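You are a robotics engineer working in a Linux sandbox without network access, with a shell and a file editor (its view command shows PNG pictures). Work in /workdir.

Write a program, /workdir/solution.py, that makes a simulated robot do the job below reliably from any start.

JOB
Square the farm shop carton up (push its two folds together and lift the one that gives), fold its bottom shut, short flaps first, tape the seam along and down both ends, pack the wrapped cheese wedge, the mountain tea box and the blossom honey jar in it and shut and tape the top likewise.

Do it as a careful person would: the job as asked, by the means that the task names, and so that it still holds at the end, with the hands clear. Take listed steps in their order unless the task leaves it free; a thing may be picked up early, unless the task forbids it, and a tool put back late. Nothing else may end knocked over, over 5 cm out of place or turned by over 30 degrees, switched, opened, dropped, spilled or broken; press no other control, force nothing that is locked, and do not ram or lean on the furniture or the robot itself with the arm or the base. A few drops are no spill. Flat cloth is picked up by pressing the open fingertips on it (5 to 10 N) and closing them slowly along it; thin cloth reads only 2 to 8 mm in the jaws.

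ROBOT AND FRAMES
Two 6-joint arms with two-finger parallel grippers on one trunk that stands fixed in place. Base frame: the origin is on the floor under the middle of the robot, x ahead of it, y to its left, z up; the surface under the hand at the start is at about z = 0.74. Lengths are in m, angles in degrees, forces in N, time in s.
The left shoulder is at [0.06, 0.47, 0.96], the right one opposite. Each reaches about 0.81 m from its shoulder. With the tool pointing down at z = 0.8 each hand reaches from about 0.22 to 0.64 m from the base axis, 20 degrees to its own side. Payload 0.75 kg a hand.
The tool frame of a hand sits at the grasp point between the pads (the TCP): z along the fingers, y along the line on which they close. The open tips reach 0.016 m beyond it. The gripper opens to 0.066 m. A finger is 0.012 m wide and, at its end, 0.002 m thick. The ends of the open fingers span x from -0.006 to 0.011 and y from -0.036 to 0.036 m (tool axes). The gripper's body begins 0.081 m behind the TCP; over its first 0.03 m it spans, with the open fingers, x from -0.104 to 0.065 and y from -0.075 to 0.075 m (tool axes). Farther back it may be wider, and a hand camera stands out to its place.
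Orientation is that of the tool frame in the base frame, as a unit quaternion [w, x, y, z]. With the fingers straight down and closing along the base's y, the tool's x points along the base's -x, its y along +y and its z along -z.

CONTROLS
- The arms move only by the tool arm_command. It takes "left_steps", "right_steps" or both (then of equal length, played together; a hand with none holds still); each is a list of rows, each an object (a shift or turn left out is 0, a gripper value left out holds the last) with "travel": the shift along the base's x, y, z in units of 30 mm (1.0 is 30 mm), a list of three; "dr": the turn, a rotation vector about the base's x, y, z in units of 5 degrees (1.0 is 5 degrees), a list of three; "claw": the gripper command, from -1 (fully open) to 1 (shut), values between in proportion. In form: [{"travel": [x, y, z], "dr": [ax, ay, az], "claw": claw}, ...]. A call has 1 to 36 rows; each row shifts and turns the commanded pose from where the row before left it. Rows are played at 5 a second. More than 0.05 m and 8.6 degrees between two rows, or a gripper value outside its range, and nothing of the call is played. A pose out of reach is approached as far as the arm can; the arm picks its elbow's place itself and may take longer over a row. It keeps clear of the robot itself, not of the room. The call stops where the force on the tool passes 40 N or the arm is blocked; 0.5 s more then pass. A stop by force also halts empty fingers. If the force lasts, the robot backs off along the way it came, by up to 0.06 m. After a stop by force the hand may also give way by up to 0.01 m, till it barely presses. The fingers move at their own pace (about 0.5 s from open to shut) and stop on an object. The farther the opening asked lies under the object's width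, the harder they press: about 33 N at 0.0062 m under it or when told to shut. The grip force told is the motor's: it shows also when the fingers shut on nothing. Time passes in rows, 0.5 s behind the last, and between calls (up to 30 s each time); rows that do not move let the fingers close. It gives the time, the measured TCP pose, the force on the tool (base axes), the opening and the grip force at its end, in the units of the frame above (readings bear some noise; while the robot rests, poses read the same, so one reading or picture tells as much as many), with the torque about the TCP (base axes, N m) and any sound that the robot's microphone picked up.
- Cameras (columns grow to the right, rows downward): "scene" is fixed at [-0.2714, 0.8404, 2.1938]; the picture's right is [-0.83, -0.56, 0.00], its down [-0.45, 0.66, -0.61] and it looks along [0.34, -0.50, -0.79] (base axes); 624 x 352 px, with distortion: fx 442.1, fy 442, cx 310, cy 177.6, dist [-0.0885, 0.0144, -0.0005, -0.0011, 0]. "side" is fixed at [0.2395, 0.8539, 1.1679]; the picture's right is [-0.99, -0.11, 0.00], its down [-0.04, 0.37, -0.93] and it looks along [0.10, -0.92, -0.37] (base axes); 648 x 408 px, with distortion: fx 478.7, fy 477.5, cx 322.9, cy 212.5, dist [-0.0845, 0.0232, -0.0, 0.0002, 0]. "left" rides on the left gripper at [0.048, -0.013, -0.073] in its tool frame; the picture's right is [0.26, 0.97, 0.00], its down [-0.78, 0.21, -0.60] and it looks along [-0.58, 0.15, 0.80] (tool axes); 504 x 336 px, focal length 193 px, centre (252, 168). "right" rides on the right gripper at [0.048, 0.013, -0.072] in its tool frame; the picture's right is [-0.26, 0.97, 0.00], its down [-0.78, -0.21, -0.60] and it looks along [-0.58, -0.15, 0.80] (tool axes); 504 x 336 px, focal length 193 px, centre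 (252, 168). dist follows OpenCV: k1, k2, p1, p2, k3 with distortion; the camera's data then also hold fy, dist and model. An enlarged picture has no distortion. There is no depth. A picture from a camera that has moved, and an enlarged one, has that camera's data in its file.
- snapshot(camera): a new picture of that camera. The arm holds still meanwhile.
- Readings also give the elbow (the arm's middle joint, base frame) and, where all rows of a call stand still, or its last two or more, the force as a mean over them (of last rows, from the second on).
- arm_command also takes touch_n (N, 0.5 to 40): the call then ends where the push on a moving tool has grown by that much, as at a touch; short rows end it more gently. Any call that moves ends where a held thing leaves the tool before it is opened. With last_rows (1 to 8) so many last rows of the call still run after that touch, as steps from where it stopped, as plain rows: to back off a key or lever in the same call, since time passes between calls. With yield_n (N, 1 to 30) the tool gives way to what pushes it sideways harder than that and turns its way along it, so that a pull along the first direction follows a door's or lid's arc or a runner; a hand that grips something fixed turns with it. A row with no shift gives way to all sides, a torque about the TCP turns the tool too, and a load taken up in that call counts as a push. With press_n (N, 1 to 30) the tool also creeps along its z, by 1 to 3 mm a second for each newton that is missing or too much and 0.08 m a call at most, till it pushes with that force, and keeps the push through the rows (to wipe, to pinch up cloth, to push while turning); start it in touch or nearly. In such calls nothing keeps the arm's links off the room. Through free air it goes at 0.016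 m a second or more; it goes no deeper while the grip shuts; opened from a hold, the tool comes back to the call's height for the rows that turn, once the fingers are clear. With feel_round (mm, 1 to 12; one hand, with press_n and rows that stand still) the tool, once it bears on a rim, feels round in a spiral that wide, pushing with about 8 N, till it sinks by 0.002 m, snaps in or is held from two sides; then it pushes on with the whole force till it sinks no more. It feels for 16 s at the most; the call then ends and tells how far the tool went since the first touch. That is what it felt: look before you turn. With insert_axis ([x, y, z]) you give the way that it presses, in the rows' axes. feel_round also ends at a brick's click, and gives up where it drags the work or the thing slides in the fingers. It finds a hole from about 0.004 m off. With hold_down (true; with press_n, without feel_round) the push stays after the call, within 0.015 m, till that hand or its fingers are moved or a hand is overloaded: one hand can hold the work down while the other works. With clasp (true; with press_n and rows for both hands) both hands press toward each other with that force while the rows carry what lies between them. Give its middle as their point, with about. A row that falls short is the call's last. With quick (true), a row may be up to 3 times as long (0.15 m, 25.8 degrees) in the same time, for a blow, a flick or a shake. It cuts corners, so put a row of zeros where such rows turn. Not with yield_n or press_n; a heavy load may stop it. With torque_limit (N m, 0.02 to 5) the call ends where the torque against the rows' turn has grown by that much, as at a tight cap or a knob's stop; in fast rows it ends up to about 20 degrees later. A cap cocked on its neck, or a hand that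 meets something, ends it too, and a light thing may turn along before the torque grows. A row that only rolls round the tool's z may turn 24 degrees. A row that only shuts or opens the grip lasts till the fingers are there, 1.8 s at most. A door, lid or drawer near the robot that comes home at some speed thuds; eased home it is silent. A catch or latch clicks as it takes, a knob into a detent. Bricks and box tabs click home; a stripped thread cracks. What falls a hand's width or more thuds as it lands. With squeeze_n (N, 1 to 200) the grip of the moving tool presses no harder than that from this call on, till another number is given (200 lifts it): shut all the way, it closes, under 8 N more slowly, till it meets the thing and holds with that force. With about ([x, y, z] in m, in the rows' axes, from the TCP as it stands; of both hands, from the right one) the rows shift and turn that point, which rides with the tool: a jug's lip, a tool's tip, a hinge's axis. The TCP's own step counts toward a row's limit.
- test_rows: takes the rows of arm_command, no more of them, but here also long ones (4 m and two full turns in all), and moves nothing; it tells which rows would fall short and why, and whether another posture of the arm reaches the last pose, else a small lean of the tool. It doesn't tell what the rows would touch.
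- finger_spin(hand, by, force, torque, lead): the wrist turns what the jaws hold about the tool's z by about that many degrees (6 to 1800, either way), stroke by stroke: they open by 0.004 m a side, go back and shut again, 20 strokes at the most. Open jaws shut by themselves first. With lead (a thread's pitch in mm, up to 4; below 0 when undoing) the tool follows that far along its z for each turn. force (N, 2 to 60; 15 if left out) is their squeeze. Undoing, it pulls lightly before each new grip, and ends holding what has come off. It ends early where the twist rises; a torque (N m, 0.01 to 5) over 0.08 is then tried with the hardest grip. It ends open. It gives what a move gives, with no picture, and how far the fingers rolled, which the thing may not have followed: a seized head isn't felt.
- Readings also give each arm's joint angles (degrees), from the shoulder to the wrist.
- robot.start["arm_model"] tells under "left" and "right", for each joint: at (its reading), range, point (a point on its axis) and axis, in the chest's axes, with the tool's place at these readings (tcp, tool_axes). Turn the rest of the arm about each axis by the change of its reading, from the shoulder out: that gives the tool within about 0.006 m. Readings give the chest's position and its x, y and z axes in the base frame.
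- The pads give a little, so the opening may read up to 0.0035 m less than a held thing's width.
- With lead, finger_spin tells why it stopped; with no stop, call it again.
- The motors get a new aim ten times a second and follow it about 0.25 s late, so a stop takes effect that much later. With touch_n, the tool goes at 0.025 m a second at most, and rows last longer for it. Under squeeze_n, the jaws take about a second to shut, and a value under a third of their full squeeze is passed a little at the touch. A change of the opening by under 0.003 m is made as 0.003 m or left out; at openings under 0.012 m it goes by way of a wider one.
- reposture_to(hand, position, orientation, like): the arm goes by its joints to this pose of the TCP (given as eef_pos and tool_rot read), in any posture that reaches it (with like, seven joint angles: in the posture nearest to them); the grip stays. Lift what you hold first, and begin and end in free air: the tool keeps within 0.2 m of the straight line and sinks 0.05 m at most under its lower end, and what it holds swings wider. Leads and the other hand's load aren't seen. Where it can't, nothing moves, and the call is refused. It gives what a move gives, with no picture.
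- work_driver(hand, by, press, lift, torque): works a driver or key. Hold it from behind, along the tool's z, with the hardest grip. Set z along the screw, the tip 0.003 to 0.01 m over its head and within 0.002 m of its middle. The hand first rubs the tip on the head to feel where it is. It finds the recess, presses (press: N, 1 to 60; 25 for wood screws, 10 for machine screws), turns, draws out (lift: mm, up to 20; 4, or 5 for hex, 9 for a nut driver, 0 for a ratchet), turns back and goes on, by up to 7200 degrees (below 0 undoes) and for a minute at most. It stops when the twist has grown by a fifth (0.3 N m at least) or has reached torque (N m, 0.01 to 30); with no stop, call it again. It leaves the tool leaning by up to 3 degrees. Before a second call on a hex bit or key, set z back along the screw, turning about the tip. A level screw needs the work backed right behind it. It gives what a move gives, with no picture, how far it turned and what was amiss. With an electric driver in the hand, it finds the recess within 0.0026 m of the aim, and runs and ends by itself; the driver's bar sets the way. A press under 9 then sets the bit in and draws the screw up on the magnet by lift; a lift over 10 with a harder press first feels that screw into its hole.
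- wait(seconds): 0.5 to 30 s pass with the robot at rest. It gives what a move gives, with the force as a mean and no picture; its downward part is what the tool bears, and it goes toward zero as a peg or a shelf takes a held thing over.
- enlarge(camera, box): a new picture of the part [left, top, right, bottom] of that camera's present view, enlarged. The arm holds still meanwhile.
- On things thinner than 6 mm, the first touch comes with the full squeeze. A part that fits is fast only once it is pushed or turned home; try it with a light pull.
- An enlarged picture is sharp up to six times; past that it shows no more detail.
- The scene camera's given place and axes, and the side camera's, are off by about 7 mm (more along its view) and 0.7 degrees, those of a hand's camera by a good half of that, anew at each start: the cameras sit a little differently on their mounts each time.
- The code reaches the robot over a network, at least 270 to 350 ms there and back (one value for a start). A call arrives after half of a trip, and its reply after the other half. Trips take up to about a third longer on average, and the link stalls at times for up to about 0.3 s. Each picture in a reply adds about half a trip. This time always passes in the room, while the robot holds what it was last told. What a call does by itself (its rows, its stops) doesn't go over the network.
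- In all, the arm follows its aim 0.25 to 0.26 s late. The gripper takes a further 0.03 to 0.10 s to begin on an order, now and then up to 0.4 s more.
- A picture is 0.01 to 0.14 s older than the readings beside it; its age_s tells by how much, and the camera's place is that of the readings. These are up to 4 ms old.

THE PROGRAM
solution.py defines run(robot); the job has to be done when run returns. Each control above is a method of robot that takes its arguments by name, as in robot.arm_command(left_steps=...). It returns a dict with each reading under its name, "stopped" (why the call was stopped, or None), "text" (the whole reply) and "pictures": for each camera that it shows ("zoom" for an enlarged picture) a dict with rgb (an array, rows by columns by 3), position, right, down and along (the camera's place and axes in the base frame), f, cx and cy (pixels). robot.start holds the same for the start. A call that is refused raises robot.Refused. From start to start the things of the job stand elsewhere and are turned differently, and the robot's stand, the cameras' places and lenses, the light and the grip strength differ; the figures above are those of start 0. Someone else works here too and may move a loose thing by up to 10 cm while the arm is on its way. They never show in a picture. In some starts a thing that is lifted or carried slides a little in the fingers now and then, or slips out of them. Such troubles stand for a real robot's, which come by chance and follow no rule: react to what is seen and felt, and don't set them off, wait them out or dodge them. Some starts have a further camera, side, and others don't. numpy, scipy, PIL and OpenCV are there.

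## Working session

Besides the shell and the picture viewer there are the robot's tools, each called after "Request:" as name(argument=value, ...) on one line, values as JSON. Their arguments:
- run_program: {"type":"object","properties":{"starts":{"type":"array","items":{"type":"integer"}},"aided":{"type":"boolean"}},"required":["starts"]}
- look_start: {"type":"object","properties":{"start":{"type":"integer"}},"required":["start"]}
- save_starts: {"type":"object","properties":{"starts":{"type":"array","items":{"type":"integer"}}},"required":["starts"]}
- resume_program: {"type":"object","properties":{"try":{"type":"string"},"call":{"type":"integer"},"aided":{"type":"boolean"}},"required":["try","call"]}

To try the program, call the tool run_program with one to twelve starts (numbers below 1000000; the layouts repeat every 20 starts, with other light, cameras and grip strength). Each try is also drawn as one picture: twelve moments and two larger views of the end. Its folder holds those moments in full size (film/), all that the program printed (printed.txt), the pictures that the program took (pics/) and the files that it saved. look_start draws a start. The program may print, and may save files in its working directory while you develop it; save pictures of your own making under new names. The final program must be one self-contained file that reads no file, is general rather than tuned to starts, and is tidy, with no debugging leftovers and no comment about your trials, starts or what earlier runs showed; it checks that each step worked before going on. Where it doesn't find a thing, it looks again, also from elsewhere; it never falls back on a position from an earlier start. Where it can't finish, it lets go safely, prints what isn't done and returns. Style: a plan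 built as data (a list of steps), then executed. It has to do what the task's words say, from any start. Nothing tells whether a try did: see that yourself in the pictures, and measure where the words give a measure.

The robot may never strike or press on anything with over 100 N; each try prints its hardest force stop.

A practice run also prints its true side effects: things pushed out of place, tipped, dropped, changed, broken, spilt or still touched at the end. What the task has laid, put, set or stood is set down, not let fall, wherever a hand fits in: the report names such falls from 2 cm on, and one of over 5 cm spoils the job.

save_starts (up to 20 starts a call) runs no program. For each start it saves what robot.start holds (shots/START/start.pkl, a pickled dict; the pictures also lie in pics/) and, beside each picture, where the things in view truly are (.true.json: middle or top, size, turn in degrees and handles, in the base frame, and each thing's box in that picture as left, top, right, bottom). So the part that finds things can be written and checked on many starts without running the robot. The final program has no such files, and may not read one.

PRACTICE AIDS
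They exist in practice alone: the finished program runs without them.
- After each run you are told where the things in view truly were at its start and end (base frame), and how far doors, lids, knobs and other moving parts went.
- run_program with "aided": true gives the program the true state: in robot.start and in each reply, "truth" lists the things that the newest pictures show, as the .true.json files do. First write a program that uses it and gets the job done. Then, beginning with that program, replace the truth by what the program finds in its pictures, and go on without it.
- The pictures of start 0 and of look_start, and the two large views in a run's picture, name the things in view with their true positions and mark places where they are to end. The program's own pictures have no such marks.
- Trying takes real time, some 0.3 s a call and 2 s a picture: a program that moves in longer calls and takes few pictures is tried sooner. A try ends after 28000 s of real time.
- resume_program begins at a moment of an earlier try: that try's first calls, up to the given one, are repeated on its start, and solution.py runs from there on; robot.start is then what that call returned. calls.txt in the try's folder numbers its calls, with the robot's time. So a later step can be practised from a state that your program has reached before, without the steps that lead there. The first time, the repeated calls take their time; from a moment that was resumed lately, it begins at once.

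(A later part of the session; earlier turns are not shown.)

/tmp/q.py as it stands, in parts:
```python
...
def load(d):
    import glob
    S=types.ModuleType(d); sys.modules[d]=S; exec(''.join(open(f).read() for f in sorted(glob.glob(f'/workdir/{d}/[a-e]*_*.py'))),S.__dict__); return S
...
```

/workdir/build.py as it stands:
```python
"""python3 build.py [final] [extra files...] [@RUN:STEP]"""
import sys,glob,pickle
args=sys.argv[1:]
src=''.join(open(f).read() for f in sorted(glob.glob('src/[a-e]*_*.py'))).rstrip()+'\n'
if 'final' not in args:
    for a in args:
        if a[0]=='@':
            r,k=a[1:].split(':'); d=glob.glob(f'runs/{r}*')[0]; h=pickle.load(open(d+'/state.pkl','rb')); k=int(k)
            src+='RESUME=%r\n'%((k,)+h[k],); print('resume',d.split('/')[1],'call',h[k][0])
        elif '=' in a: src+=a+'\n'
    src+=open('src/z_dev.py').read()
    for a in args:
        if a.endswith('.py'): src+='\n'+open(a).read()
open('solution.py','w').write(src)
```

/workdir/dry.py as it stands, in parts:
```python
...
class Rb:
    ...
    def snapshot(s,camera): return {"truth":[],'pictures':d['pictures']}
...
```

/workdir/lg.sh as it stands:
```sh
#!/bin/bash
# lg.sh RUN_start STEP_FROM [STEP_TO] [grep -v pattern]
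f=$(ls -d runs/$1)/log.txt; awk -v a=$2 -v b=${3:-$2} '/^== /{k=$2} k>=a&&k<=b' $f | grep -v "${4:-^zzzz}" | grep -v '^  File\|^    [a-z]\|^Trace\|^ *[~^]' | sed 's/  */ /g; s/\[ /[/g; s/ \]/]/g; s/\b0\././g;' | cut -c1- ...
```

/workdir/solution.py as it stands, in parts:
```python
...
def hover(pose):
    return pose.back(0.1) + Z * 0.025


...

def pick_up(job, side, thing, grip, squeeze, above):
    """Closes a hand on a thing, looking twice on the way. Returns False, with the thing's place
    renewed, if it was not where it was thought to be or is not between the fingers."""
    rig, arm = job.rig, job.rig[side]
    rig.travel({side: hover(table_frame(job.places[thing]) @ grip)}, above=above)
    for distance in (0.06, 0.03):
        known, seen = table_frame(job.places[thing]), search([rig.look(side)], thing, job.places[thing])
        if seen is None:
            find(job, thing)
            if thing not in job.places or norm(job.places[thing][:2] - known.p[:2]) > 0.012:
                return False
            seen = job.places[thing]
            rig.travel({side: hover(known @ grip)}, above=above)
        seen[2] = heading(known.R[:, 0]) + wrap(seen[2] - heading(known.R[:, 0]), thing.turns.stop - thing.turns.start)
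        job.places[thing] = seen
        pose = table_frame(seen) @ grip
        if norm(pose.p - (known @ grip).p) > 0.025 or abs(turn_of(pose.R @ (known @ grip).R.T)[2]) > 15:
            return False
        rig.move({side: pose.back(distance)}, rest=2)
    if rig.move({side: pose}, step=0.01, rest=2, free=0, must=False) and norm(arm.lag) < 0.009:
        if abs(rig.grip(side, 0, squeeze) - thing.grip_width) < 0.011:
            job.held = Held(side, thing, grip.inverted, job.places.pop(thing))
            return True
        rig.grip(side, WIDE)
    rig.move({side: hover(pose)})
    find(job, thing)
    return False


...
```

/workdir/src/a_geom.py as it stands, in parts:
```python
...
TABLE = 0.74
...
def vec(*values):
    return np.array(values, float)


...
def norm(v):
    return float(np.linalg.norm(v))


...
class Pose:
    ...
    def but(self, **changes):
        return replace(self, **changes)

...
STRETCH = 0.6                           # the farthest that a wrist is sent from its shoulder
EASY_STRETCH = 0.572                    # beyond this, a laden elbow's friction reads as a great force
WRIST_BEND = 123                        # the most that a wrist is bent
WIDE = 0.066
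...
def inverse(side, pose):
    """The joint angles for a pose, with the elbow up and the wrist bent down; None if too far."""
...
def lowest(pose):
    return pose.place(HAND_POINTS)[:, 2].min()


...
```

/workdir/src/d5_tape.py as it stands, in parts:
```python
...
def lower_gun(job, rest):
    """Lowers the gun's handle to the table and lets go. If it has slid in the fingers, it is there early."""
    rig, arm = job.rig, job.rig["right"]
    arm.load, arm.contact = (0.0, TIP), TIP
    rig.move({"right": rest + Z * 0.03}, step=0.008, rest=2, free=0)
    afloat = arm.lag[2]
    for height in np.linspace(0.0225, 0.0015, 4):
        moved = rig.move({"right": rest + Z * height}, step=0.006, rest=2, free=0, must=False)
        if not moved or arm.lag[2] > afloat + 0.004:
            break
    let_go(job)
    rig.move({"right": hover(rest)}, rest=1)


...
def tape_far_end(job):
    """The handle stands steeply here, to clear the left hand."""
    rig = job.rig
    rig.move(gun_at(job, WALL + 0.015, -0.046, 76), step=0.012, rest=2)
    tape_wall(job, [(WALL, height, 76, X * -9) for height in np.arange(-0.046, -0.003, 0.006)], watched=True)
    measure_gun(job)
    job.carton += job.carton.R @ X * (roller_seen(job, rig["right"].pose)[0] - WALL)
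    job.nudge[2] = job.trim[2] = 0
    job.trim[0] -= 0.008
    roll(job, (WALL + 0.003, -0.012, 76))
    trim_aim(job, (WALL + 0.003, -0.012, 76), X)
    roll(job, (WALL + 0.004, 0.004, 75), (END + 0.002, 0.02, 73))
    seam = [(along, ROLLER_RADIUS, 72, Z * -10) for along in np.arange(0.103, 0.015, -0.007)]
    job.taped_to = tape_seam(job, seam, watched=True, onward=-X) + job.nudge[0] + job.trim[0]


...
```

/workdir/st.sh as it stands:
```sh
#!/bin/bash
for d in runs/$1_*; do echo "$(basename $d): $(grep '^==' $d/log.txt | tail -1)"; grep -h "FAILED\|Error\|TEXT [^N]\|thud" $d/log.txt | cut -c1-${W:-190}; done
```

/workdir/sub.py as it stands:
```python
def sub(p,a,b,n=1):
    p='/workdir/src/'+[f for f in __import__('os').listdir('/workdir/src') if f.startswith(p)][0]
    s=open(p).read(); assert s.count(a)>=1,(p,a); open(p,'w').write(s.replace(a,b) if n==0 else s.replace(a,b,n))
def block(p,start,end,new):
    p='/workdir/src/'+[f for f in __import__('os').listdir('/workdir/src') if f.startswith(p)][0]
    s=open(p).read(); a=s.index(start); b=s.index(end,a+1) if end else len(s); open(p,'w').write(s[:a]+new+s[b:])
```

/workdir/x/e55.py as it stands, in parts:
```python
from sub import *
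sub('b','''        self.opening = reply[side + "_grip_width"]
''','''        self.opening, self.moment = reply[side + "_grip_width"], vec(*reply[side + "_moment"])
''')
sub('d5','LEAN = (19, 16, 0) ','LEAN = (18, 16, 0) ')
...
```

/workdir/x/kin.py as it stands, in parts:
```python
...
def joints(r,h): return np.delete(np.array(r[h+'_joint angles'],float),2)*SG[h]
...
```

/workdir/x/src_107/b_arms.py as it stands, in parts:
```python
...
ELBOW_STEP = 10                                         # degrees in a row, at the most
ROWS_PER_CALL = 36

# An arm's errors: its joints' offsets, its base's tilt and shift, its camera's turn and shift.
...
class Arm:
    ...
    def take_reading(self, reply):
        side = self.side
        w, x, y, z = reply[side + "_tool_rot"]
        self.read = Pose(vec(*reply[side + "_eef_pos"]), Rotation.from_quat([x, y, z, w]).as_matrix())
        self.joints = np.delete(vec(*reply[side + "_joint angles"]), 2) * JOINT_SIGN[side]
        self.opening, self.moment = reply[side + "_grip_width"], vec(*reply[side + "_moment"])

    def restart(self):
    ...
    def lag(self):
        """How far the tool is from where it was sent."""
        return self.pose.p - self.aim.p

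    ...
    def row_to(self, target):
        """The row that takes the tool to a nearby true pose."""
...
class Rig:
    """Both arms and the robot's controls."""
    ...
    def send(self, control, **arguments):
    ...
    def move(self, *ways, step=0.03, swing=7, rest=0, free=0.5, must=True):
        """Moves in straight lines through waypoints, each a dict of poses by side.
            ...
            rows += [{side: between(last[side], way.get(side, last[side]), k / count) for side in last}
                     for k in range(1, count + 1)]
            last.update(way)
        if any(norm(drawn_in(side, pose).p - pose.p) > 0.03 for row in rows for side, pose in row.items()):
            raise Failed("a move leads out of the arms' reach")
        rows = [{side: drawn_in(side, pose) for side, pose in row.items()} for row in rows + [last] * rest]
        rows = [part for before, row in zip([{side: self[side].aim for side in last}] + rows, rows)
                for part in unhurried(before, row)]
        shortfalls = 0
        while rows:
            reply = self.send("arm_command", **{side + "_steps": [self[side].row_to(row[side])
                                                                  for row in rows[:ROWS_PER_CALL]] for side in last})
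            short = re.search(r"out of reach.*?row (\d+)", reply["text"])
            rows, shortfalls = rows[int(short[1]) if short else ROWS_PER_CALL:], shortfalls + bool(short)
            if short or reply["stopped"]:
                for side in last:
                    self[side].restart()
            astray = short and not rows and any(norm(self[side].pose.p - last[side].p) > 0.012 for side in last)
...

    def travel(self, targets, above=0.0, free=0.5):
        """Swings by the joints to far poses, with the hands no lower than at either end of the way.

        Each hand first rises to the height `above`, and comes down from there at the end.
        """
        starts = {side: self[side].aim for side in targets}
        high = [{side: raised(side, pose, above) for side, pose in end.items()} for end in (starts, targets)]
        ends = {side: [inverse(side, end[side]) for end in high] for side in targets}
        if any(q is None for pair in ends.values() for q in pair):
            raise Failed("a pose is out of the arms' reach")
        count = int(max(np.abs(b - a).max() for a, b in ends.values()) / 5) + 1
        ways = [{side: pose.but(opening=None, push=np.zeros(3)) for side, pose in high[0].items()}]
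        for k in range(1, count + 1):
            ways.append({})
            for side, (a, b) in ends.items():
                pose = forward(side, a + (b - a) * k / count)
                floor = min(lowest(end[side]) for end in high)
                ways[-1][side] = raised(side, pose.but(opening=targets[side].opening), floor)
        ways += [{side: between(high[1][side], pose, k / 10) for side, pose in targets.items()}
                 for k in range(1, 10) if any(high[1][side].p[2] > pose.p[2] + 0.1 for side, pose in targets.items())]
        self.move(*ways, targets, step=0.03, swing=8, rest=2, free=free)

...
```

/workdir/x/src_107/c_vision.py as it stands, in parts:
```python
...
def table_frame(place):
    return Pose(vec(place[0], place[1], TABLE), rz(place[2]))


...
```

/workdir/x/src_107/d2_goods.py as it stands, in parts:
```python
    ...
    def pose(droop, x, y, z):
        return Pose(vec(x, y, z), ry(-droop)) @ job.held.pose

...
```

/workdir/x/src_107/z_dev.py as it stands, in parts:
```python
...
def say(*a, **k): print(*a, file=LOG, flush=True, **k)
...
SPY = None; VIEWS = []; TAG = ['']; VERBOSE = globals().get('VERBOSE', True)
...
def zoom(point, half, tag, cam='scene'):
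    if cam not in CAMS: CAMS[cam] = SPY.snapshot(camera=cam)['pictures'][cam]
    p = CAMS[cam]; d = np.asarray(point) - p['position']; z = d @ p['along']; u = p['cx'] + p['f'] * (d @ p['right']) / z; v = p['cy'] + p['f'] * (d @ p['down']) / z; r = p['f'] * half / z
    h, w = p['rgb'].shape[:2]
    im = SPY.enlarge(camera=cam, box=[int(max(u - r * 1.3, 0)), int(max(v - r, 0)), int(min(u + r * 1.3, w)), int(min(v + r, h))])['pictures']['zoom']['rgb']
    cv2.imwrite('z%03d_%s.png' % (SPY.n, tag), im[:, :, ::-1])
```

```bash
cd /workdir && cat > x/t74.py <<'EOF'
_grip = Rig.grip
CNT = [0]
def _g(self, side, opening, squeeze=200):
    r = _grip(self, side, opening, squeeze)
    say('   grip', opening, squeeze, '->', r, np.round(SPY.last[side + '_wrist_force']), self[side].pose.p)
    if opening == 0:
        cv2.imwrite('z%03d_r.png' % SPY.n, SPY.snapshot(camera='right')['pictures']['right']['rgb'][:, :, ::-1])
        zoom(self[side].pose.p + Z * 0.02, 0.1, 'sc')
        rig = self; arm = self[side]; base = arm.aim.but(opening=None)
        _grip(self, side, WIDE)
        for dz in (0.012, 0.008, 0.005, 0.003):
            rig.move({side: base + Z * 0.02}, rest=1, free=0)
            rig.move({side: base + Z * dz}, step=0.006, rest=2, free=0)
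            say('   dz', dz, _grip(self, side, 0, 10)); _grip(self, side, WIDE)
        raise Stop
    return r
Rig.grip = _g
EOF
python3 build.py x/t74.py @109_start102:9; grep -n "^GUN\b\|^GUN =" -B14 -A10 src/d1_find.py src/c_vision.py | cut -c1-170 | head -60; grep -n "def grips" -A14 src/d2_goods.py
```

```text
resume 109_start102 call 164
src/c_vision.py-284-CHEESE = Thing("cheese wedge", [("yellow", np.r_[block([-0.0595], [-0.0265, 0.0265], [0, 0.038]),
src/c_vision.py-285-                                                 block([0.0595], [-0.012, 0.012], [0, 0.038])])],
src/c_vision.py-286-               range(0, 360, 20), vec(0.06, 0.026, 0.04), vec(-0.008, 0, 0.03), (0, 180), 0.04)
src/c_vision.py-287-TEA = Thing("tea box", [("green", block([-0.0545, 0.0545], [-0.0255, 0.0255], [0, 0.039]))],
src/c_vision.py-288-            range(0, 180, 20), vec(0.055, 0.026, 0.04), vec(0, 0, 0.03), (0, 180), 0.044)
src/c_vision.py-289-LID = drum(0, 0, 0.021, [0.043, 0.062])
src/c_vision.py-290-JAR = Thing("honey jar", [("gold", LID)],
src/c_vision.py-291-            range(1), vec(0.026, 0.026, 0.062), vec(0, 0, 0.05), tuple(range(0, 360, 30)), 0.043)
src/c_vision.py-292-JAR_LAID = Pose(vec(0.052, 0, 0.028), ry(-97))          # the jar on its side, in a frame under its lid
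src/c_vision.py-293-LYING_JAR = Thing(JAR.name, [(colour, JAR_LAID.place(corners)) for colour, corners in (
src/c_vision.py-294-                      ("brass", LID), ("honey", drum(0, 0, 0.023, [0.004, 0.037])))],
src/c_vision.py-295-                  range(0, 360, 30), vec(0.054, 0.027, 0.054), vec(0.022, 0, 0.031), (0, 180), 0.051)
src/c_vision.py-296-HANDLE = rounded((-0.192, -0.0575), (-0.039, -0.015), (0.012, 0.046), 0.006)
src/c_vision.py-297-ROLL = "tape", drum(0, 0, 0.0538, [0.004, 0.054])
src/c_vision.py:298:GUN = Thing("tape gun", [("red", drum(0, 0, 0.0364, [0.053, 0.054])), ROLL, ("red", HANDLE)],
src/c_vision.py-299-            range(0, 360, 15), vec(0.19, 0.075, 0.06), vec(-0.0817, -0.027, 0.019), (180, 187, 173, 194), 0.023)
src/c_vision.py-300-FLAT_CARTON = Thing("flat carton", [(colour, corners - Z * TABLE) for colour, corners in lying_carton((0, 0, 0, FLAT))],
src/c_vision.py-301-                    range(-90, 90, 15), vec(0.127, 0.187, 0.0075))
src/c_vision.py-302-GOODS = (CHEESE, TEA, JAR)
src/c_vision.py-303-ROLLER = vec(0.1053, -0.0618, 0.029)    # the middle of the gun's roller, in the gun's frame
src/c_vision.py-304-ROLLER_RADIUS, ROLLER_HALF = 0.012, 0.025
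src/c_vision.py-305-LOOSE_TAPE = vec(*((x, y, z) for x, y in ((0.048, 0.0244), (0.0946, -0.0672), (0.1, -0.0728), (0.107, -0.0738))
src/c_vision.py-306-                   for z in (0.005, 0.053)))
src/c_vision.py-307-HELD_GUN = [("tape", drum(0, 0, 0.0525, [0.004, 0.054])), ("red", HANDLE), ("tape", LOOSE_TAPE)]
src/c_vision.py-308-SIDE_PLATE = vec((-0.072, -0.042, 0), (-0.072, 0.012, 0), (0.026, 0.012, 0), (0.108, -0.065, 0), (0.101, -0.072, 0))
23:def grips(thing, leans):
24-    """The poses in which a hand can hold a thing, in the thing's frame."""
25-    return [Pose(thing.grip, leaning(yaw, lean, yaw), WIDE) for lean in leans for yaw in thing.grip_turns]
26-
27-
28-def hover(pose):
29-    return pose.back(0.1) + Z * 0.025
30-
31-
32-def inside(box, points, margin=0.0):
33-    return ((box.min(0) - margin < points) & (points < box.max(0) + margin)).all(1).any()
34-
35-
36-def meets_carton(frame, points, margin):
37-    return any(inside(box, frame.inverted.place(points), margin) for box in OPEN_CARTON)
```

Request:
resume_program(try="109_start102", call=164, aided=true)

```text
start 102: the program ran to its end; ended at 757 s after 91 calls; force stops 0; side effects: none; picture: runs/110_start102/film.png
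truly, at the start (base frame, m): farm shop carton middle [0.465, -0.086, 0.742], turned -98.0 degrees; wrapped cheese wedge middle [0.246, 0.128, 0.76], turned 143.0 degrees; farm shop carton inside top [0.421, -0.08, 0.818], turned -98.0 degrees; mountain tea box middle [0.388, 0.207, 0.76], turned -94.0 degrees; blossom honey jar middle [0.464, 0.077, 0.771], turned 82.0 degrees; farm shop carton left bottom flap middle [0.385, -0.039, 0.748], turned to 0.0 degrees (shut 90.0, open 0.0); farm shop carton front bottom flap middle [0.377, -0.074, 0.742], turned to 0.0 degrees (shut 90.0, open 0.0); farm shop carton back bottom flap middle [0.357, -0.222, 0.751], turned to 0.0 degrees (shut 90.0, open 0.0); farm shop carton left wall middle [0.469, -0.051, 0.748], turned to 2.0 degrees (shut 90.0, open 0.0); farm shop carton right bottom flap middle [0.356, -0.257, 0.744], turned to -0.0 degrees (shut 90.0, open 0.0); farm shop carton back wall middle [0.445, -0.234, 0.751], turned to 178.0 degrees (shut 90.0, open 0.0); farm shop carton left top flap middle [0.554, -0.062, 0.748], turned to 0.0 degrees (shut 90.0, open 0.0); farm shop carton right wall middle [0.44, -0.269, 0.744], turned to 2.0 degrees (shut 90.0, open 0.0); farm shop carton front top flap middle [0.553, -0.097, 0.742], turned to 0.0 degrees (shut 90.0, open 0.0); farm shop carton back top flap middle [0.533, -0.246, 0.751], turned to 0.0 degrees (shut 90.0, open 0.0)
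truly, at the end (base frame, m): farm shop carton middle [0.336, -0.079, 0.866], turned -12.0 degrees; wrapped cheese wedge middle [0.574, 0.258, 0.76], turned 0.0 degrees; farm shop carton inside top [0.352, -0.004, 0.911], turned -12.0 degrees; mountain tea box middle [0.572, 0.168, 0.76], turned -180.0 degrees; blossom honey jar middle [0.244, 0.215, 0.771], turned 79.0 degrees; farm shop carton back bottom flap middle [0.364, 0.041, 0.94], turned to 53.3 degrees (shut 90.0, open 0.0); farm shop carton front bottom flap middle [0.343, -0.049, 0.94], turned to 53.4 degrees (shut 90.0, open 0.0); farm shop carton left bottom flap middle [0.281, 0.011, 0.91], turned to 94.6 degrees (shut 90.0, open 0.0); farm shop carton back wall middle [0.37, 0.071, 0.866], turned to 90.7 degrees (shut 90.0, open 0.0); farm shop carton right bottom flap middle [0.425, -0.019, 0.91], turned to 95.6 degrees (shut 90.0, open 0.0); farm shop carton left wall middle [0.244, 0.02, 0.866], turned to 89.3 degrees (shut 90.0, open 0.0); farm shop carton right wall middle [0.462, -0.027, 0.866], turned to 89.3 degrees (shut 90.0, open 0.0); farm shop carton back top flap middle [0.37, 0.07, 0.778], turned to 1.4 degrees (shut 90.0, open 0.0); farm shop carton front top flap middle [0.336, -0.079, 0.778], turned to -0.7 degrees (shut 90.0, open 0.0); farm shop carton left top flap middle [0.244, 0.02, 0.782], turned to -0.1 degrees (shut 90.0, open 0.0); farm shop carton right top flap middle [0.462, -0.028, 0.782], turned to 0.1 degrees (shut 90.0, open 0.0)
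truly, parts that move: farm shop carton left bottom flap turns from 90 (shut) to 0 (open) degrees: 0 at the start, 0 to 155.7 on the way, 94.6 at the end; farm shop carton front bottom flap turns from 90 (shut) to 0 (open) degrees: 0 at the start, -0.3 to 90.5 on the way, 53.4 at the end; farm shop carton back bottom flap turns from 90 (shut) to 0 (open) degrees: 0 at the start, 0 to 90.5 on the way, 53.3 at the end; farm shop carton left wall turns from 90 (shut) to 0 (open) degrees: 2 at the start, 2 to 135 on the way, 89.3 at the end; farm shop carton right bottom flap turns from 90 (shut) to 0 (open) degrees: -0 at the start, -0 to 157.8 on the way, 95.6 at the end; farm shop carton back wall turns from 90 (shut) to 0 (open) degrees: 178 at the start, 45 to 178 on the way, 90.7 at the end; farm shop carton left top flap turns from 90 (shut) to 0 (open) degrees: 0 at the start, -0.1 to 0 on the way, -0.1 at the end; farm shop carton right wall turns from 90 (shut) to 0 (open) degrees: 2 at the start, 2 to 135 on the way, 89.3 at the end
Could not take the tape gun: 358 is not a number from 0 to 352.
Could not take the tape gun: 360 is not a number from 0 to 352.
Could not take the tape gun: 360 is not a number from 0 to 352.
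Not done: take the tape gun; tape the bottom's far end; tape the bottom's seam and near end; put the tape gun back; check the tape gun's place; check the bottom's tape; turn the carton upright; spread the top's long flaps; pack the cheese wedge; pack the tea box; pack the honey jar; fold the top's short flaps; have the carton at the work place; fold the top's long flaps; take the tape gun; tape the top's far end; tape the top's seam and near end; put the tape gun back; check the tape gun's place; check the top's tape.
calls 252
```

```bash
cd /workdir; grep -h " grip 0 " -B1 runs/110_start102/log.txt | sed 's/  */ /g' | cut -c1-150; ls runs/110_start102/z*; python3 - <<'EOF'
import cv2,glob,numpy as np
fs=sorted(glob.glob('runs/110_start102/z*_r.png'))[:2]
cv2.imwrite('v/a.png',np.hstack([cv2.resize(cv2.imread(f),None,fx=1.5,fy=1.5) for f in fs]))
EOF
```

```text
 c175 r [ 0.343 -0.547 0.762] e [-1.1 0. 3. ] [-0.1 -0.2 0.1] F [ 0 -2 17] w 0.066 q [-13 19 134 -7 27 140]
 grip 0 10 -> 0.0498 [-1. 2. 17.] [ 0.344 -0.545 0.762]
--
 c205 r [ 0.347 -0.552 0.762] e [-1.3 -0.5 3.1] [-0.4 -0.3 -0. ] F [ 0 -1 16] w 0.066 q [-13 19 133 -7 28 139]
 grip 0 10 -> 0.0452 [-3. 2. 17.] [ 0.347 -0.549 0.762]
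--
 c242 r [ 0.352 -0.555 0.762] e [-0.2 -0.7 3.2] [-0.1 -0.1 0. ] F [-1 0 21] w 0.066 q [-14 20 131 -7 29 136]
 grip 0 10 -> 0.0409 [-3. 2. 22.] [ 0.353 -0.552 0.762]
runs/110_start102/z176_r.png
runs/110_start102/z206_r.png
runs/110_start102/z243_r.png
```

View /workdir/v/a.png

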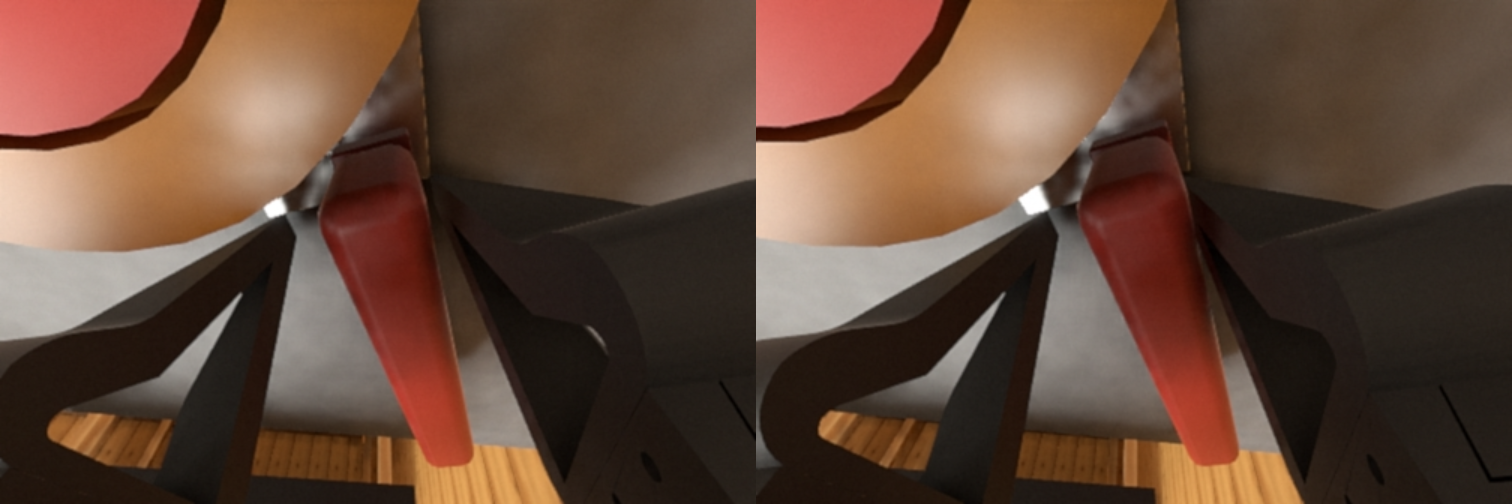

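```bash
cd /workdir && cat > x/e74.py <<'EOF'
from sub import *
sub('b_', '''        self.opening, self.moment = reply[side + "_grip_width"], vec(*reply[side + "_moment"])
''', '''        self.opening = reply[side + "_grip_width"]
        self.force, self.moment = vec(*reply[side + "_wrist_force"]), vec(*reply[side + "_moment"])
''')
sub('b_', '''ROWS_PER_CALL = 36
''', '''STRAIGHT_ELBOW = 55                                     # below this, its friction reads as a great force
BEARING = 7                                             # N more of upward force tell that a hand bears on something
ROWS_PER_CALL = 36
''')
sub('b_', '''        shortfalls = 0
        while rows:''', '''        self.slacken(rows)
        shortfalls = 0
        while rows:''')
sub('b_', '''    def travel(self, targets''', '''    def slacken(self, rows):
        """Takes the strain off a nearly straight elbow that the rows will bend. Its friction turns
        round with it, and the whole of that swing within one call would stop the arm."""
        arms = [arm for arm in map(self.arms.get, rows[0])
                if arm.joints[2] < STRAIGHT_ELBOW and arm.drag[2] < 0 and not arm.aim.push.any()
                and any(inverse(arm.side, row[arm.side])[2] > arm.joints[2] + 2 * ELBOW_STEP for row in rows)]
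        for arm in arms:
            arm.drag[1:3] = 0
            self.send("arm_command", **{arm.side + "_steps": [arm.row_to(arm.aim.but(opening=None)), {}]})

    def travel(self, targets''')
sub('a_geom', '''EASY_STRETCH = 0.572                    # beyond this, a laden elbow's friction reads as a great force''',
 '''EASY_STRETCH = 0.572                    # and where it has the choice''')
sub('d2', '''    if rig.move({side: pose}, step=0.01, rest=2, free=0, must=False) and norm(arm.lag) < 0.009:
''', '''    afloat = arm.force[2]
    for height in (0.006, 0) if lowest(pose) < TABLE + 0.008 else [0]:
        moved = rig.move({side: pose + Z * height}, step=0.01, rest=2, free=0, must=False)
        if height < 0.006 and lowest(pose) < TABLE + 0.008:
            pass
    if rig.move({side: pose}, step=0.01, rest=2, free=0, must=False) and norm(arm.lag) < 0.009:
''') if False else None
sub('d2', '''    if rig.move({side: pose}, step=0.01, rest=2, free=0, must=False) and norm(arm.lag) < 0.009:
''', '''    if reach_down(rig, side, pose):
''')
sub('d2', '''    rig, arm = job.rig, job.rig[side]
    rig.travel({side: hover(table_frame(job.places[thing]) @ grip)}, above=above)''', '''    rig = job.rig
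    rig.travel({side: hover(table_frame(job.places[thing]) @ grip)}, above=above)''')
sub('d2', '''def pick_up(job''', '''def reach_down(rig, side, pose):
    """Goes the last of the way to a grip, and returns whether the hand got there. Close to the
    table it feels its way, since fingertips that bear on it won't close."""
    arm, afloat = rig[side], rig[side].force[2]
    near_table = lowest(pose) < TABLE + 0.008
    for height in (0.005, 0) if near_table else [0]:
        moved = rig.move({side: pose + Z * height}, step=0.01, rest=2, free=0, must=False)
        above = arm.pose.p[2] - pose.p[2]
        if near_table and above < 0.009 and (not moved or arm.force[2] > afloat + BEARING):
            return rig.move({side: pose + Z * (above + 0.003)}, rest=2, free=0, must=False)
        if not moved or norm(arm.lag) > 0.009:
            return False
    return True


def pick_up(job''')
sub('d5', '''    afloat = arm.lag[2]
''', '''    lag, force = arm.lag[2], arm.force[2]
''')
sub('d5', '''        if not moved or arm.lag[2] > afloat + 0.004:''', '''        if not moved or arm.lag[2] > lag + 0.004 or arm.force[2] > force + BEARING:''')
EOF
PYTHONPATH=. python3 x/e74.py && python3 build.py && timeout 500 python3 dry2.py 0 11 2>&1 | grep -v "^The carton is\|^calls\|^Not done\|^Could\|gap 0.02" | tail -8
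python3 - <<'EOF'
import pickle,cv2,numpy as np
f=open('/workdir/runs/109_start102/views.pkl','rb'); ims=[]
while True:
    try: r=pickle.load(f)
    except EOFError: break
    if r['n'] in (468,469): ims.append(cv2.resize(cv2.imdecode(np.frombuffer(r['png'],np.uint8),1),None,fx=1.5,fy=1.5))
cv2.imwrite('/workdir/v/a.png',np.hstack(ims))
EOF
# how force and lag changed in past gun pick-ups and set-downs
for d in runs/105_* runs/109_*; do grep -h "^ c[0-9]* r \[.* 0\.7[5-9][0-9]* *\] e" $d/log.txt | sed 's/  */ /g; s/\[ /[/g; s/ \]/]/g' | awk '{match($0,/F \[[^]]*\]/); f=substr($0,RSTART+3,RLENGTH-4); n=split(f,a," "); printf "%s ", a[n]}' | cut -c1-150; echo; done | head -20
```

```text
0 cpu 9 clock 1368
11 cpu 9 clock 1362
4 13 3 4 8 -7 4 5 2 2 4 2 4 4 8 5 4 3 3 3 3 3 

3 3 4 3 4 7 3 13 4 4 8 -7 4 9 1 2 2 2 2 4 4 2 3 3 22 3 10 2 1 2 2 3 

3 3 2 3 5 6 4 4 6 -8 4 6 4 6 2 2 3 4 6 5 8 4 6 2 2 3 2 3 

4 7 4 4 6 4 4 10 -8 4 3 2 3 2 3 3 4 3 2 3 2 2 3 

4 13 4 3 12 -5 4 3 2 2 3 3 4 4 9 4 7 2 2 2 2 3 

4 14 4 4 8 -7 3 4 3 3 3 2 4 4 4 2 3 3 3 4 

4 8 4 14 3 3 8 -7 3 5 1 2 2 1 3 2 4 2 3 2 1 3 4 3 2 3 2 

4 12 3 4 8 -8 4 3 3 2 2 1 4 4 3 2 2 3 1 4 

4 9 5 6 5 3 11 -7 4 6 2 2 2 2 3 4 3 2 2 3 2 4 

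2 3 4 4 7 4 2 4 3 5 -6 3 3 2 2 2 3 6 5 3 3 2 1 3 4 
```

View /workdir/v/a.png

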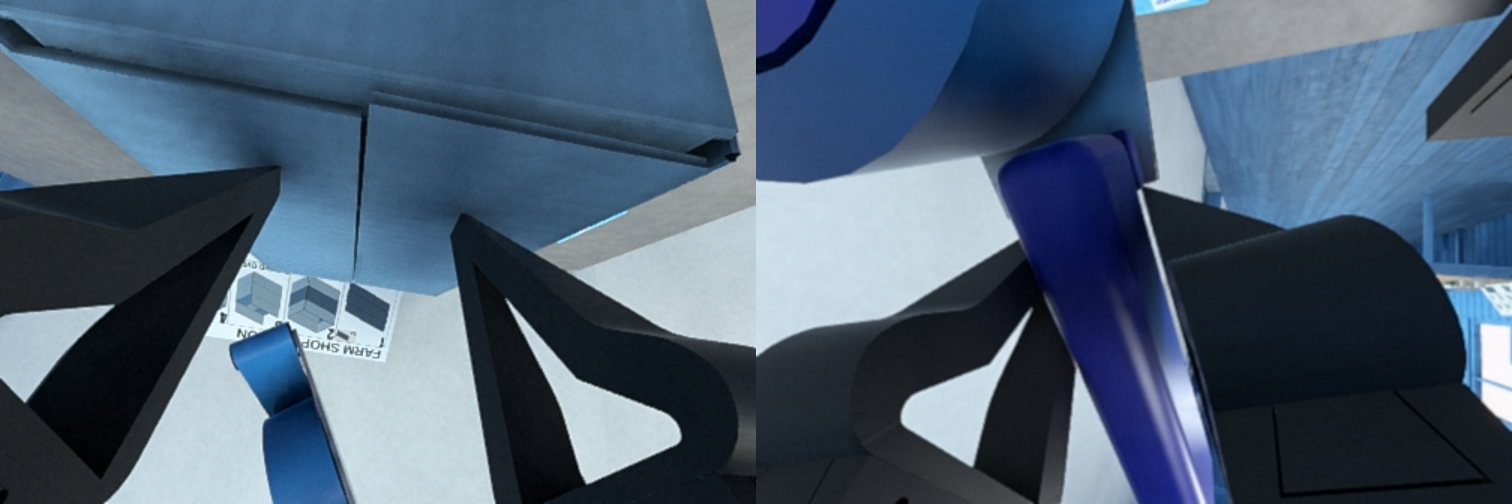

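```bash
cd /workdir && python3 build.py LAST=14 @109_start102:9
```

```text
resume 109_start102 call 164
```

Request:
resume_program(try="109_start102", call=164, aided=true)

```text
start 102: the program ran to its end; ended at 871 s after 153 calls; force stops 0; side effects: none; picture: runs/111_start102/film.png
truly, at the start (base frame, m): farm shop carton middle [0.465, -0.086, 0.742], turned -98.0 degrees; wrapped cheese wedge middle [0.246, 0.128, 0.76], turned 143.0 degrees; farm shop carton inside top [0.421, -0.08, 0.818], turned -98.0 degrees; mountain tea box middle [0.388, 0.207, 0.76], turned -94.0 degrees; blossom honey jar middle [0.464, 0.077, 0.771], turned 82.0 degrees; farm shop carton left bottom flap middle [0.385, -0.039, 0.748], turned to 0.0 degrees (shut 90.0, open 0.0); farm shop carton front bottom flap middle [0.377, -0.074, 0.742], turned to 0.0 degrees (shut 90.0, open 0.0); farm shop carton back bottom flap middle [0.357, -0.222, 0.751], turned to 0.0 degrees (shut 90.0, open 0.0); farm shop carton left wall middle [0.469, -0.051, 0.748], turned to 2.0 degrees (shut 90.0, open 0.0); farm shop carton right bottom flap middle [0.356, -0.257, 0.744], turned to -0.0 degrees (shut 90.0, open 0.0); farm shop carton back wall middle [0.445, -0.234, 0.751], turned to 178.0 degrees (shut 90.0, open 0.0); farm shop carton left top flap middle [0.554, -0.062, 0.748], turned to 0.0 degrees (shut 90.0, open 0.0); farm shop carton right wall middle [0.44, -0.269, 0.744], turned to 2.0 degrees (shut 90.0, open 0.0); farm shop carton front top flap middle [0.553, -0.097, 0.742], turned to 0.0 degrees (shut 90.0, open 0.0); farm shop carton back top flap middle [0.533, -0.246, 0.751], turned to 0.0 degrees (shut 90.0, open 0.0)
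truly, at the end (base frame, m): farm shop carton middle [0.341, -0.072, 0.866], turned -18.0 degrees; wrapped cheese wedge middle [0.574, 0.258, 0.76], turned 0.0 degrees; farm shop carton inside top [0.365, 0.001, 0.911], turned -18.0 degrees; mountain tea box middle [0.572, 0.168, 0.76], turned -180.0 degrees; blossom honey jar middle [0.244, 0.215, 0.771], turned 79.0 degrees; red tape gun middle [0.372, -0.519, 0.769], turned 24.0 degrees; farm shop carton back wall middle [0.383, 0.076, 0.866], turned to 87.8 degrees (shut 90.0, open 0.0); farm shop carton back bottom flap middle [0.371, 0.039, 0.917], turned to 90.5 degrees (shut 90.0, open 0.0); farm shop carton front bottom flap middle [0.353, -0.036, 0.917], turned to 90.4 degrees (shut 90.0, open 0.0); farm shop carton left bottom flap middle [0.292, 0.026, 0.91], turned to 94.8 degrees (shut 90.0, open 0.0); farm shop carton left wall middle [0.256, 0.036, 0.866], turned to 92.2 degrees (shut 90.0, open 0.0)
truly, parts that move: farm shop carton left bottom flap turns from 90 (shut) to 0 (open) degrees: 0 at the start, 0 to 155.7 on the way, 94.8 at the end; farm shop carton front bottom flap turns from 90 (shut) to 0 (open) degrees: 0 at the start, -0.3 to 90.5 on the way, 90.4 at the end; farm shop carton back bottom flap turns from 90 (shut) to 0 (open) degrees: 0 at the start, 0 to 90.5 on the way, 90.5 at the end; farm shop carton left wall turns from 90 (shut) to 0 (open) degrees: 2 at the start, 2 to 135 on the way, 92.2 at the end; farm shop carton right bottom flap turns from 90 (shut) to 0 (open) degrees: -0 at the start, -0 to 157.8 on the way, 96 at the end; farm shop carton back wall turns from 90 (shut) to 0 (open) degrees: 178 at the start, 45 to 178 on the way, 87.8 at the end; farm shop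 carton left top flap turns from 90 (shut) to 0 (open) degrees: 0 at the start, 0 to 0 on the way, 0 at the end; farm shop carton right wall turns from 90 (shut) to 0 (open) degrees: 2 at the start, 2 to 135 on the way, 92.2 at the end
calls 317
```

```bash
cd /workdir; ./st.sh 111; W=130 ./lg.sh 111_start102 9 9 | grep -v search | tail -12; W=130 ./lg.sh 111_start102 12 14 | grep -v search | head -12; rm -rf x/src_111; cp -r src x/src_111; python3 build.py LAST=1 @109_start101:1
```

```text
111_start102: == 14 check the bottom's tape (call 303)
 c166 r [.273 -.456 1.077] e [.2 .2 1.] [.1 -.1 -.] F [4 1 2] w .066 q [19 -30 116 -20 92 16]
 c168 r [.318 -.436 1.037] e [.5 .4 -2.4] [-.2 .3 -.] F [-2 -2 0] w .066 q [20 -20 116 -20 83 20]
 c170 r [.346 -.548 .883] e [-.5 1.1 -.5] [-.1 .2 -.2] F [2 -2 4] w .066 q [-13 -1 128 -7 53 141]
 c172 r [.343 -.547 .819] e [-1.9 1. .1] [-.2 . -.3] F [2 -1 3] w .066 q [-13 8 133 -7 39 141]
 c174 r [.344 -.547 .788] e [-1. 1.1 -1.] [-.1 -.3 -.] F [0 0 3] w .066 q [-13 14 134 -7 32 140]
 c175 r [.343 -.548 .764] e [-1.2 .5 .5] [.1 -. -.3] F [1 -1 4] w .066 q [-13 18 134 -6 28 140]
 c176 r [.343 -.548 .762] e [-1.4 .2 3.2] [-.1 -.1 -.3] F [-2 0 17] w .066 q [-13 19 134 -7 28 140]
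 c177 r [.339 -.547 .764] e [-5.4 1.4 -.9] [.3 1.1 -.2] F [0 0 -7] w .066 q [-13 18 134 -7 29 140]
 c179 r [.413 -.518 .913] e [-.2 -.5 -.8] [.3 .4 .5] F [-9 0 -6] w .0218 q [-6 6 112 -6 62 147]
 c181 r [.415 -.518 .943] e [1. .3 -2.6] [.2 .6 .4] F [0 0 -10] M [-.4 -. .] w .0218 q [-5 4 108 -6 68 147]
 c182 r [.371 -.391 .949] e [1.4 -.9 -.9] [.6 .7 .2] F [10 3 -4] M [.2 .3 -.] w .0218 q [16 -3 116 -6 68 -78]
 c183 r [.484 . 1.141] e [-1.1 1.9 -3.6] [.5 1.1 .5] F [-12 -14 -12] M [. .1 .] w .0218 q [50 29 46 -4 58 -29]
== 12 put the tape gun back (call 287)
 c290 r [.439 -.513 .951] e [-.1 -2.9 .9] [.4 -.6 -.5] F [0 0 0] M [-.1 -.1 .] w .0218 q [-4 7 103 -6 70 22]
 c291 r [.401 -.526 .946] e [.1 -2.1 .4] [-. .1 -.1] F [-9 1 -6] M [-.2 . .] w .0218 q [-7 1 111 -7 68 146]
 c292 r [.337 -.554 .806] e [.9 -2.3 3.1] [.2 -.5 -.3] F [2 0 3] M [-.1 -.1 .] w .0218 q [-15 10 134 -6 36 138]
 c293 r [.331 -.555 .79] e [-.4 -1.1 1.3] [.1 -.3 -.3] F [-1 1 1] w .0218 q [-15 12 136 -6 32 138]
 c294 r [.33 -.555 .783] e [-1.3 -1.1 1.7] [.1 -. -.2] F [0 -1 3] w .0218 q [-15 13 136 -6 31 138]
 c295 r [.331 -.556 .777] e [-.6 -2.3 2.7] [.3 -.3 -.] F [2 0 3] w .0218 q [-15 15 136 -6 29 137]
 c296 r [.33 -.556 .769] e [-1.6 -2.2 1.8] [.3 -.2 -.1] F [1 -2 2] w .0218 q [-15 16 136 -6 28 137]
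 c297 r [.33 -.556 .765] e [-2.1 -2.6 4.2] [.1 -.1 -.2] F [-2 0 18] w .0218 q [-15 17 136 -6 27 138]
 c299 r [.331 -.554 .888] e [-.7 -.6 4.2] [.2 -.5 .] F [-1 -1 -5] w .066 q [-15 -4 130 -6 53 138]
== 13 check the tape gun's place (call 299)
 c300 r [.273 -.459 1.077] e [-.2 -3.3 1.] [. -.3 .2] F [4 0 3] w .066 q [18 -30 117 -20 91 16]
resume 109_start101 call 47
```

Request:
resume_program(try="109_start101", call=47, aided=true)

```text
start 101: the program ran to its end; ended at 312 s after 70 calls; force stops 0; side effects: none; picture: runs/112_start101/film.png
truly, at the start (base frame, m): wrapped cheese wedge middle [0.312, 0.008, 0.76], turned -160.0 degrees; farm shop carton inside top [0.302, -0.307, 0.818], turned -94.0 degrees; mountain tea box middle [0.404, -0.127, 0.76], turned 22.0 degrees; blossom honey jar middle [0.57, -0.028, 0.771], turned 46.0 degrees; farm shop carton back wall middle [0.335, -0.46, 0.751], turned to 178.0 degrees (shut 90.0, open 0.0); farm shop carton back bottom flap middle [0.247, -0.454, 0.751], turned to 0.0 degrees (shut 90.0, open 0.0); farm shop carton right bottom flap middle [0.248, -0.489, 0.744], turned to -0.0 degrees (shut 90.0, open 0.0); farm shop carton right wall middle [0.333, -0.495, 0.744], turned to 2.0 degrees (shut 90.0, open 0.0); farm shop carton front bottom flap middle [0.258, -0.304, 0.742], turned to 0.0 degrees (shut 90.0, open 0.0); farm shop carton left bottom flap middle [0.264, -0.269, 0.748], turned to 0.0 degrees (shut 90.0, open 0.0); farm shop carton left wall middle [0.349, -0.276, 0.748], turned to 2.0 degrees (shut 90.0, open 0.0); farm shop carton back top flap middle [0.424, -0.467, 0.751], turned to 0.0 degrees (shut 90.0, open 0.0); farm shop carton right top flap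 middle [0.417, -0.502, 0.744], turned to -0.0 degrees (shut 90.0, open 0.0); farm shop carton front top flap middle [0.435, -0.317, 0.742], turned to 0.0 degrees (shut 90.0, open 0.0); farm shop carton left top flap middle [0.434, -0.282, 0.748], turned to 0.0 degrees (shut 90.0, open 0.0); red tape gun middle [0.44, -0.674, 0.769], turned -5.0 degrees
truly, at the end (base frame, m): wrapped cheese wedge middle [0.573, 0.268, 0.76], turned 1.0 degrees; farm shop carton inside top [0.302, -0.307, 0.818], turned -94.0 degrees; mountain tea box middle [0.579, 0.177, 0.76], turned 0.0 degrees; blossom honey jar middle [0.248, 0.227, 0.771], turned -44.0 degrees; farm shop carton back wall middle [0.335, -0.46, 0.751], turned to 178.0 degrees (shut 90.0, open 0.0); farm shop carton back bottom flap middle [0.247, -0.454, 0.751], turned to 0.0 degrees (shut 90.0, open 0.0); farm shop carton right wall middle [0.333, -0.495, 0.744], turned to 2.0 degrees (shut 90.0, open 0.0); farm shop carton right bottom flap middle [0.248, -0.489, 0.744], turned to -0.0 degrees (shut 90.0, open 0.0); farm shop carton back top flap middle [0.424, -0.467, 0.751], turned to 0.0 degrees (shut 90.0, open 0.0); farm shop carton front bottom flap middle [0.258, -0.304, 0.742], turned to 0.0 degrees (shut 90.0, open 0.0); farm shop carton left wall middle [0.349, -0.276, 0.748], turned to 2.0 degrees (shut 90.0, open 0.0); farm shop carton right top flap middle [0.417, -0.502, 0.744], turned to -0.0 degrees (shut 90.0, open 0.0); farm shop carton left bottom flap middle [0.264, -0.269, 0.748], turned to 0.0 degrees (shut 90.0, open 0.0); farm shop carton front top flap middle [0.435, -0.317, 0.742], turned to 0.0 degrees (shut 90.0, open 0.0); farm shop carton left top flap middle [0.434, -0.282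, 0.748], turned to 0.0 degrees (shut 90.0, open 0.0); red tape gun middle [0.44, -0.674, 0.769], turned -5.0 degrees
truly, parts that move: farm shop carton back wall turns from 90 (shut) to 0 (open) degrees: 178 at the start, 178 to 178 on the way, 178 at the end; farm shop carton back bottom flap turns from 90 (shut) to 0 (open) degrees: 0 at the start, 0 to 0 on the way, 0 at the end; farm shop carton right bottom flap turns from 90 (shut) to 0 (open) degrees: -0 at the start, -0 to -0 on the way, -0 at the end; farm shop carton right wall turns from 90 (shut) to 0 (open) degrees: 2 at the start, 2 to 2 on the way, 2 at the end; farm shop carton front bottom flap turns from 90 (shut) to 0 (open) degrees: 0 at the start, 0 to 0 on the way, 0 at the end; farm shop carton left bottom flap turns from 90 (shut) to 0 (open) degrees: 0 at the start, 0 to 0 on the way, 0 at the end; farm shop carton left wall turns from 90 (shut) to 0 (open) degrees: 2 at the start, 2 to 2 on the way, 2 at the end; farm shop carton back top flap turns from 90 (shut) to 0 (open) degrees: 0 at the start, 0 to 0 on the way, 0 at the end
calls 117
```

```bash
cd /workdir && cat > x/e75.py <<'EOF'
from sub import *
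sub('b_', '''            self.send("arm_command", **{arm.side + "_steps": [arm.row_to(arm.aim.but(opening=None)), {}]})
''', '''            self.move({arm.side: arm.aim.but(opening=None)}, rest=1, free=0)
''')
EOF
PYTHONPATH=. python3 x/e75.py && cat > x/t76.py <<'EOF'
_sl = Rig.slacken
def _sl2(self, rows):
    n = SPY.n; q = {s: round(self[s].joints[2]) for s in rows[0]}; _sl(self, rows)
    if SPY.n > n: print('SLACK', TAG[0], q, [f.name for f in traceback.extract_stack()][-6:-2])
Rig.slacken = _sl2
EOF
python3 build.py x/t76.py && timeout 500 python3 dry2.py 11 2>&1 | grep -v "^The carton is\|^calls\|^Not done\|^Could\|gap 0.02" | cut -c1-140 | tail -24
python3 build.py final && python3 -m pyflakes solution.py 2>/dev/null; awk 'length>120' solution.py | wc -l; md5sum solution.py; cp solution.py x/final_113.py; rm -rf x/src_113; cp -r src x/src_113; diff x/final_107.py solution.py | head -120
```

```text
SLACK 0 {'right': 53} ['f', 'calibrate_arms', 'travel', '_logged_move']
SLACK 0 {'left': 28} ['f', 'calibrate_arms', 'travel', '_logged_move']
SLACK 1 {'left': 48} ['pick', 'pick_up', 'travel', '_logged_move']
SLACK 1 {'left': 31} ['set_aside', 'set_down', 'travel', '_logged_move']
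SLACK 3 {'left': 121, 'right': 50} ['g', 'watch', 'travel', '_logged_move']
SLACK 9 {'right': 50} ['f', 'take_gun', 'swing_gun', '_logged_move']
SLACK 11 {'left': 53} ['f', 'tape_near_end', 'travel', '_logged_move']
SLACK 12 {'right': 50} ['run', 'f', 'return_gun', '_logged_move']
SLACK 14 {'right': 48} ['g', 'bare_spots', 'travel', '_logged_move']
SLACK 18 {'left': 33} ['run', 'f', 'pack', '_logged_move']
SLACK 19 {'left': 33} ['pick', 'pick_up', 'travel', '_logged_move']
SLACK 20 {'left': 45, 'right': 75} ['fold_top_short_flaps', 'fold_short_flaps', 'travel', '_logged_move']
SLACK 23 {'right': 50} ['f', 'take_gun', 'swing_gun', '_logged_move']
SLACK 26 {'right': 50} ['run', 'f', 'return_gun', '_logged_move']
11 cpu 10 clock 1362
0
a4f042646e01b261225d1556aa419b0e  solution.py
141c141,142
< WRIST_BEND = 123                        # the most that it is bent
---
> EASY_STRETCH = 0.572                    # and where it has the choice
> WRIST_BEND = 123                        # the most that a wrist is bent
227a229,230
> STRAIGHT_ELBOW = 55                                     # below this, its friction reads as a great force
> BEARING = 7                                             # N more of upward force tell that a hand bears on something
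282c285,286
<         self.opening, self.moment = reply[side + "_grip_width"], vec(*reply[side + "_moment"])
---
>         self.opening = reply[side + "_grip_width"]
>         self.force, self.moment = vec(*reply[side + "_wrist_force"]), vec(*reply[side + "_moment"])
391a396
>         self.slacken(rows)
409a415,424
>     def slacken(self, rows):
>         """Takes the strain off a nearly straight elbow that the rows will bend. Its friction turns
>         round with it, and the whole of that swing within one call would stop the arm."""
>         arms = [arm for arm in map(self.arms.get, rows[0])
>                 if arm.joints[2] < STRAIGHT_ELBOW and arm.drag[2] < 0 and not arm.aim.push.any()
>                 and any(inverse(arm.side, row[arm.side])[2] > arm.joints[2] + 2 * ELBOW_STEP for row in rows)]
>         for arm in arms:
>             arm.drag[1:3] = 0
>             self.move({arm.side: arm.aim.but(opening=None)}, rest=1, free=0)
> 
1133a1149,1163
> def reach_down(rig, side, pose):
>     """Goes the last of the way to a grip, and returns whether the hand got there. Close to the
>     table it feels its way, since fingertips that bear on it won't close."""
>     arm, afloat = rig[side], rig[side].force[2]
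>     near_table = lowest(pose) < TABLE + 0.008
>     for height in (0.005, 0) if near_table else [0]:
>         moved = rig.move({side: pose + Z * height}, step=0.01, rest=2, free=0, must=False)
>         above = arm.pose.p[2] - pose.p[2]
>         if near_table and above < 0.009 and (not moved or arm.force[2] > afloat + BEARING):
>             return rig.move({side: pose + Z * (above + 0.003)}, rest=2, free=0, must=False)
>         if not moved or norm(arm.lag) > 0.009:
>             return False
>     return True
> 
> 
1137c1167
<     rig, arm = job.rig, job.rig[side]
---
>     rig = job.rig
1153c1183
<     if rig.move({side: pose}, step=0.01, rest=2, free=0, must=False) and norm(arm.lag) < 0.009:
---
>     if reach_down(rig, side, pose):
1808c1838
<     afloat = arm.lag[2]
---
>     lag, force = arm.lag[2], arm.force[2]
1811c1841
<         if not moved or arm.lag[2] > afloat + 0.004:
---
>         if not moved or arm.lag[2] > lag + 0.004 or arm.force[2] > force + BEARING:
1854c1884
<     rig.move({"right": raised("right", arm.aim, 0.93)}, free=0)
---
>     rig.move({"right": hanging(arm.aim)}, free=0)
1922c1952
<     return [pose] + [drawn_in("right", pose + NOSE * (pose.R[:, 0] * (1 - cos(angle)) + Z * sin(angle)), 0.585)
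---
>     return [pose] + [drawn_in("right", pose + NOSE * (pose.R[:, 0] * (1 - cos(angle)) + Z * sin(angle)), EASY_STRETCH)
1925a1956,1960
> def hanging(pose):
>     """The hand's pose raised till the gun hangs free."""
>     return drawn_in("right", raised("right", pose, 0.93), EASY_STRETCH)
> 
> 
1929c1964
<     swing_gun(job, raised("right", top, 0.93))
---
>     swing_gun(job, hanging(top))
```

```bash
cd /workdir; md5sum solution.py x/final_113.py
```

```text
a4f042646e01b261225d1556aa419b0e  solution.py
a4f042646e01b261225d1556aa419b0e  x/final_113.py
```

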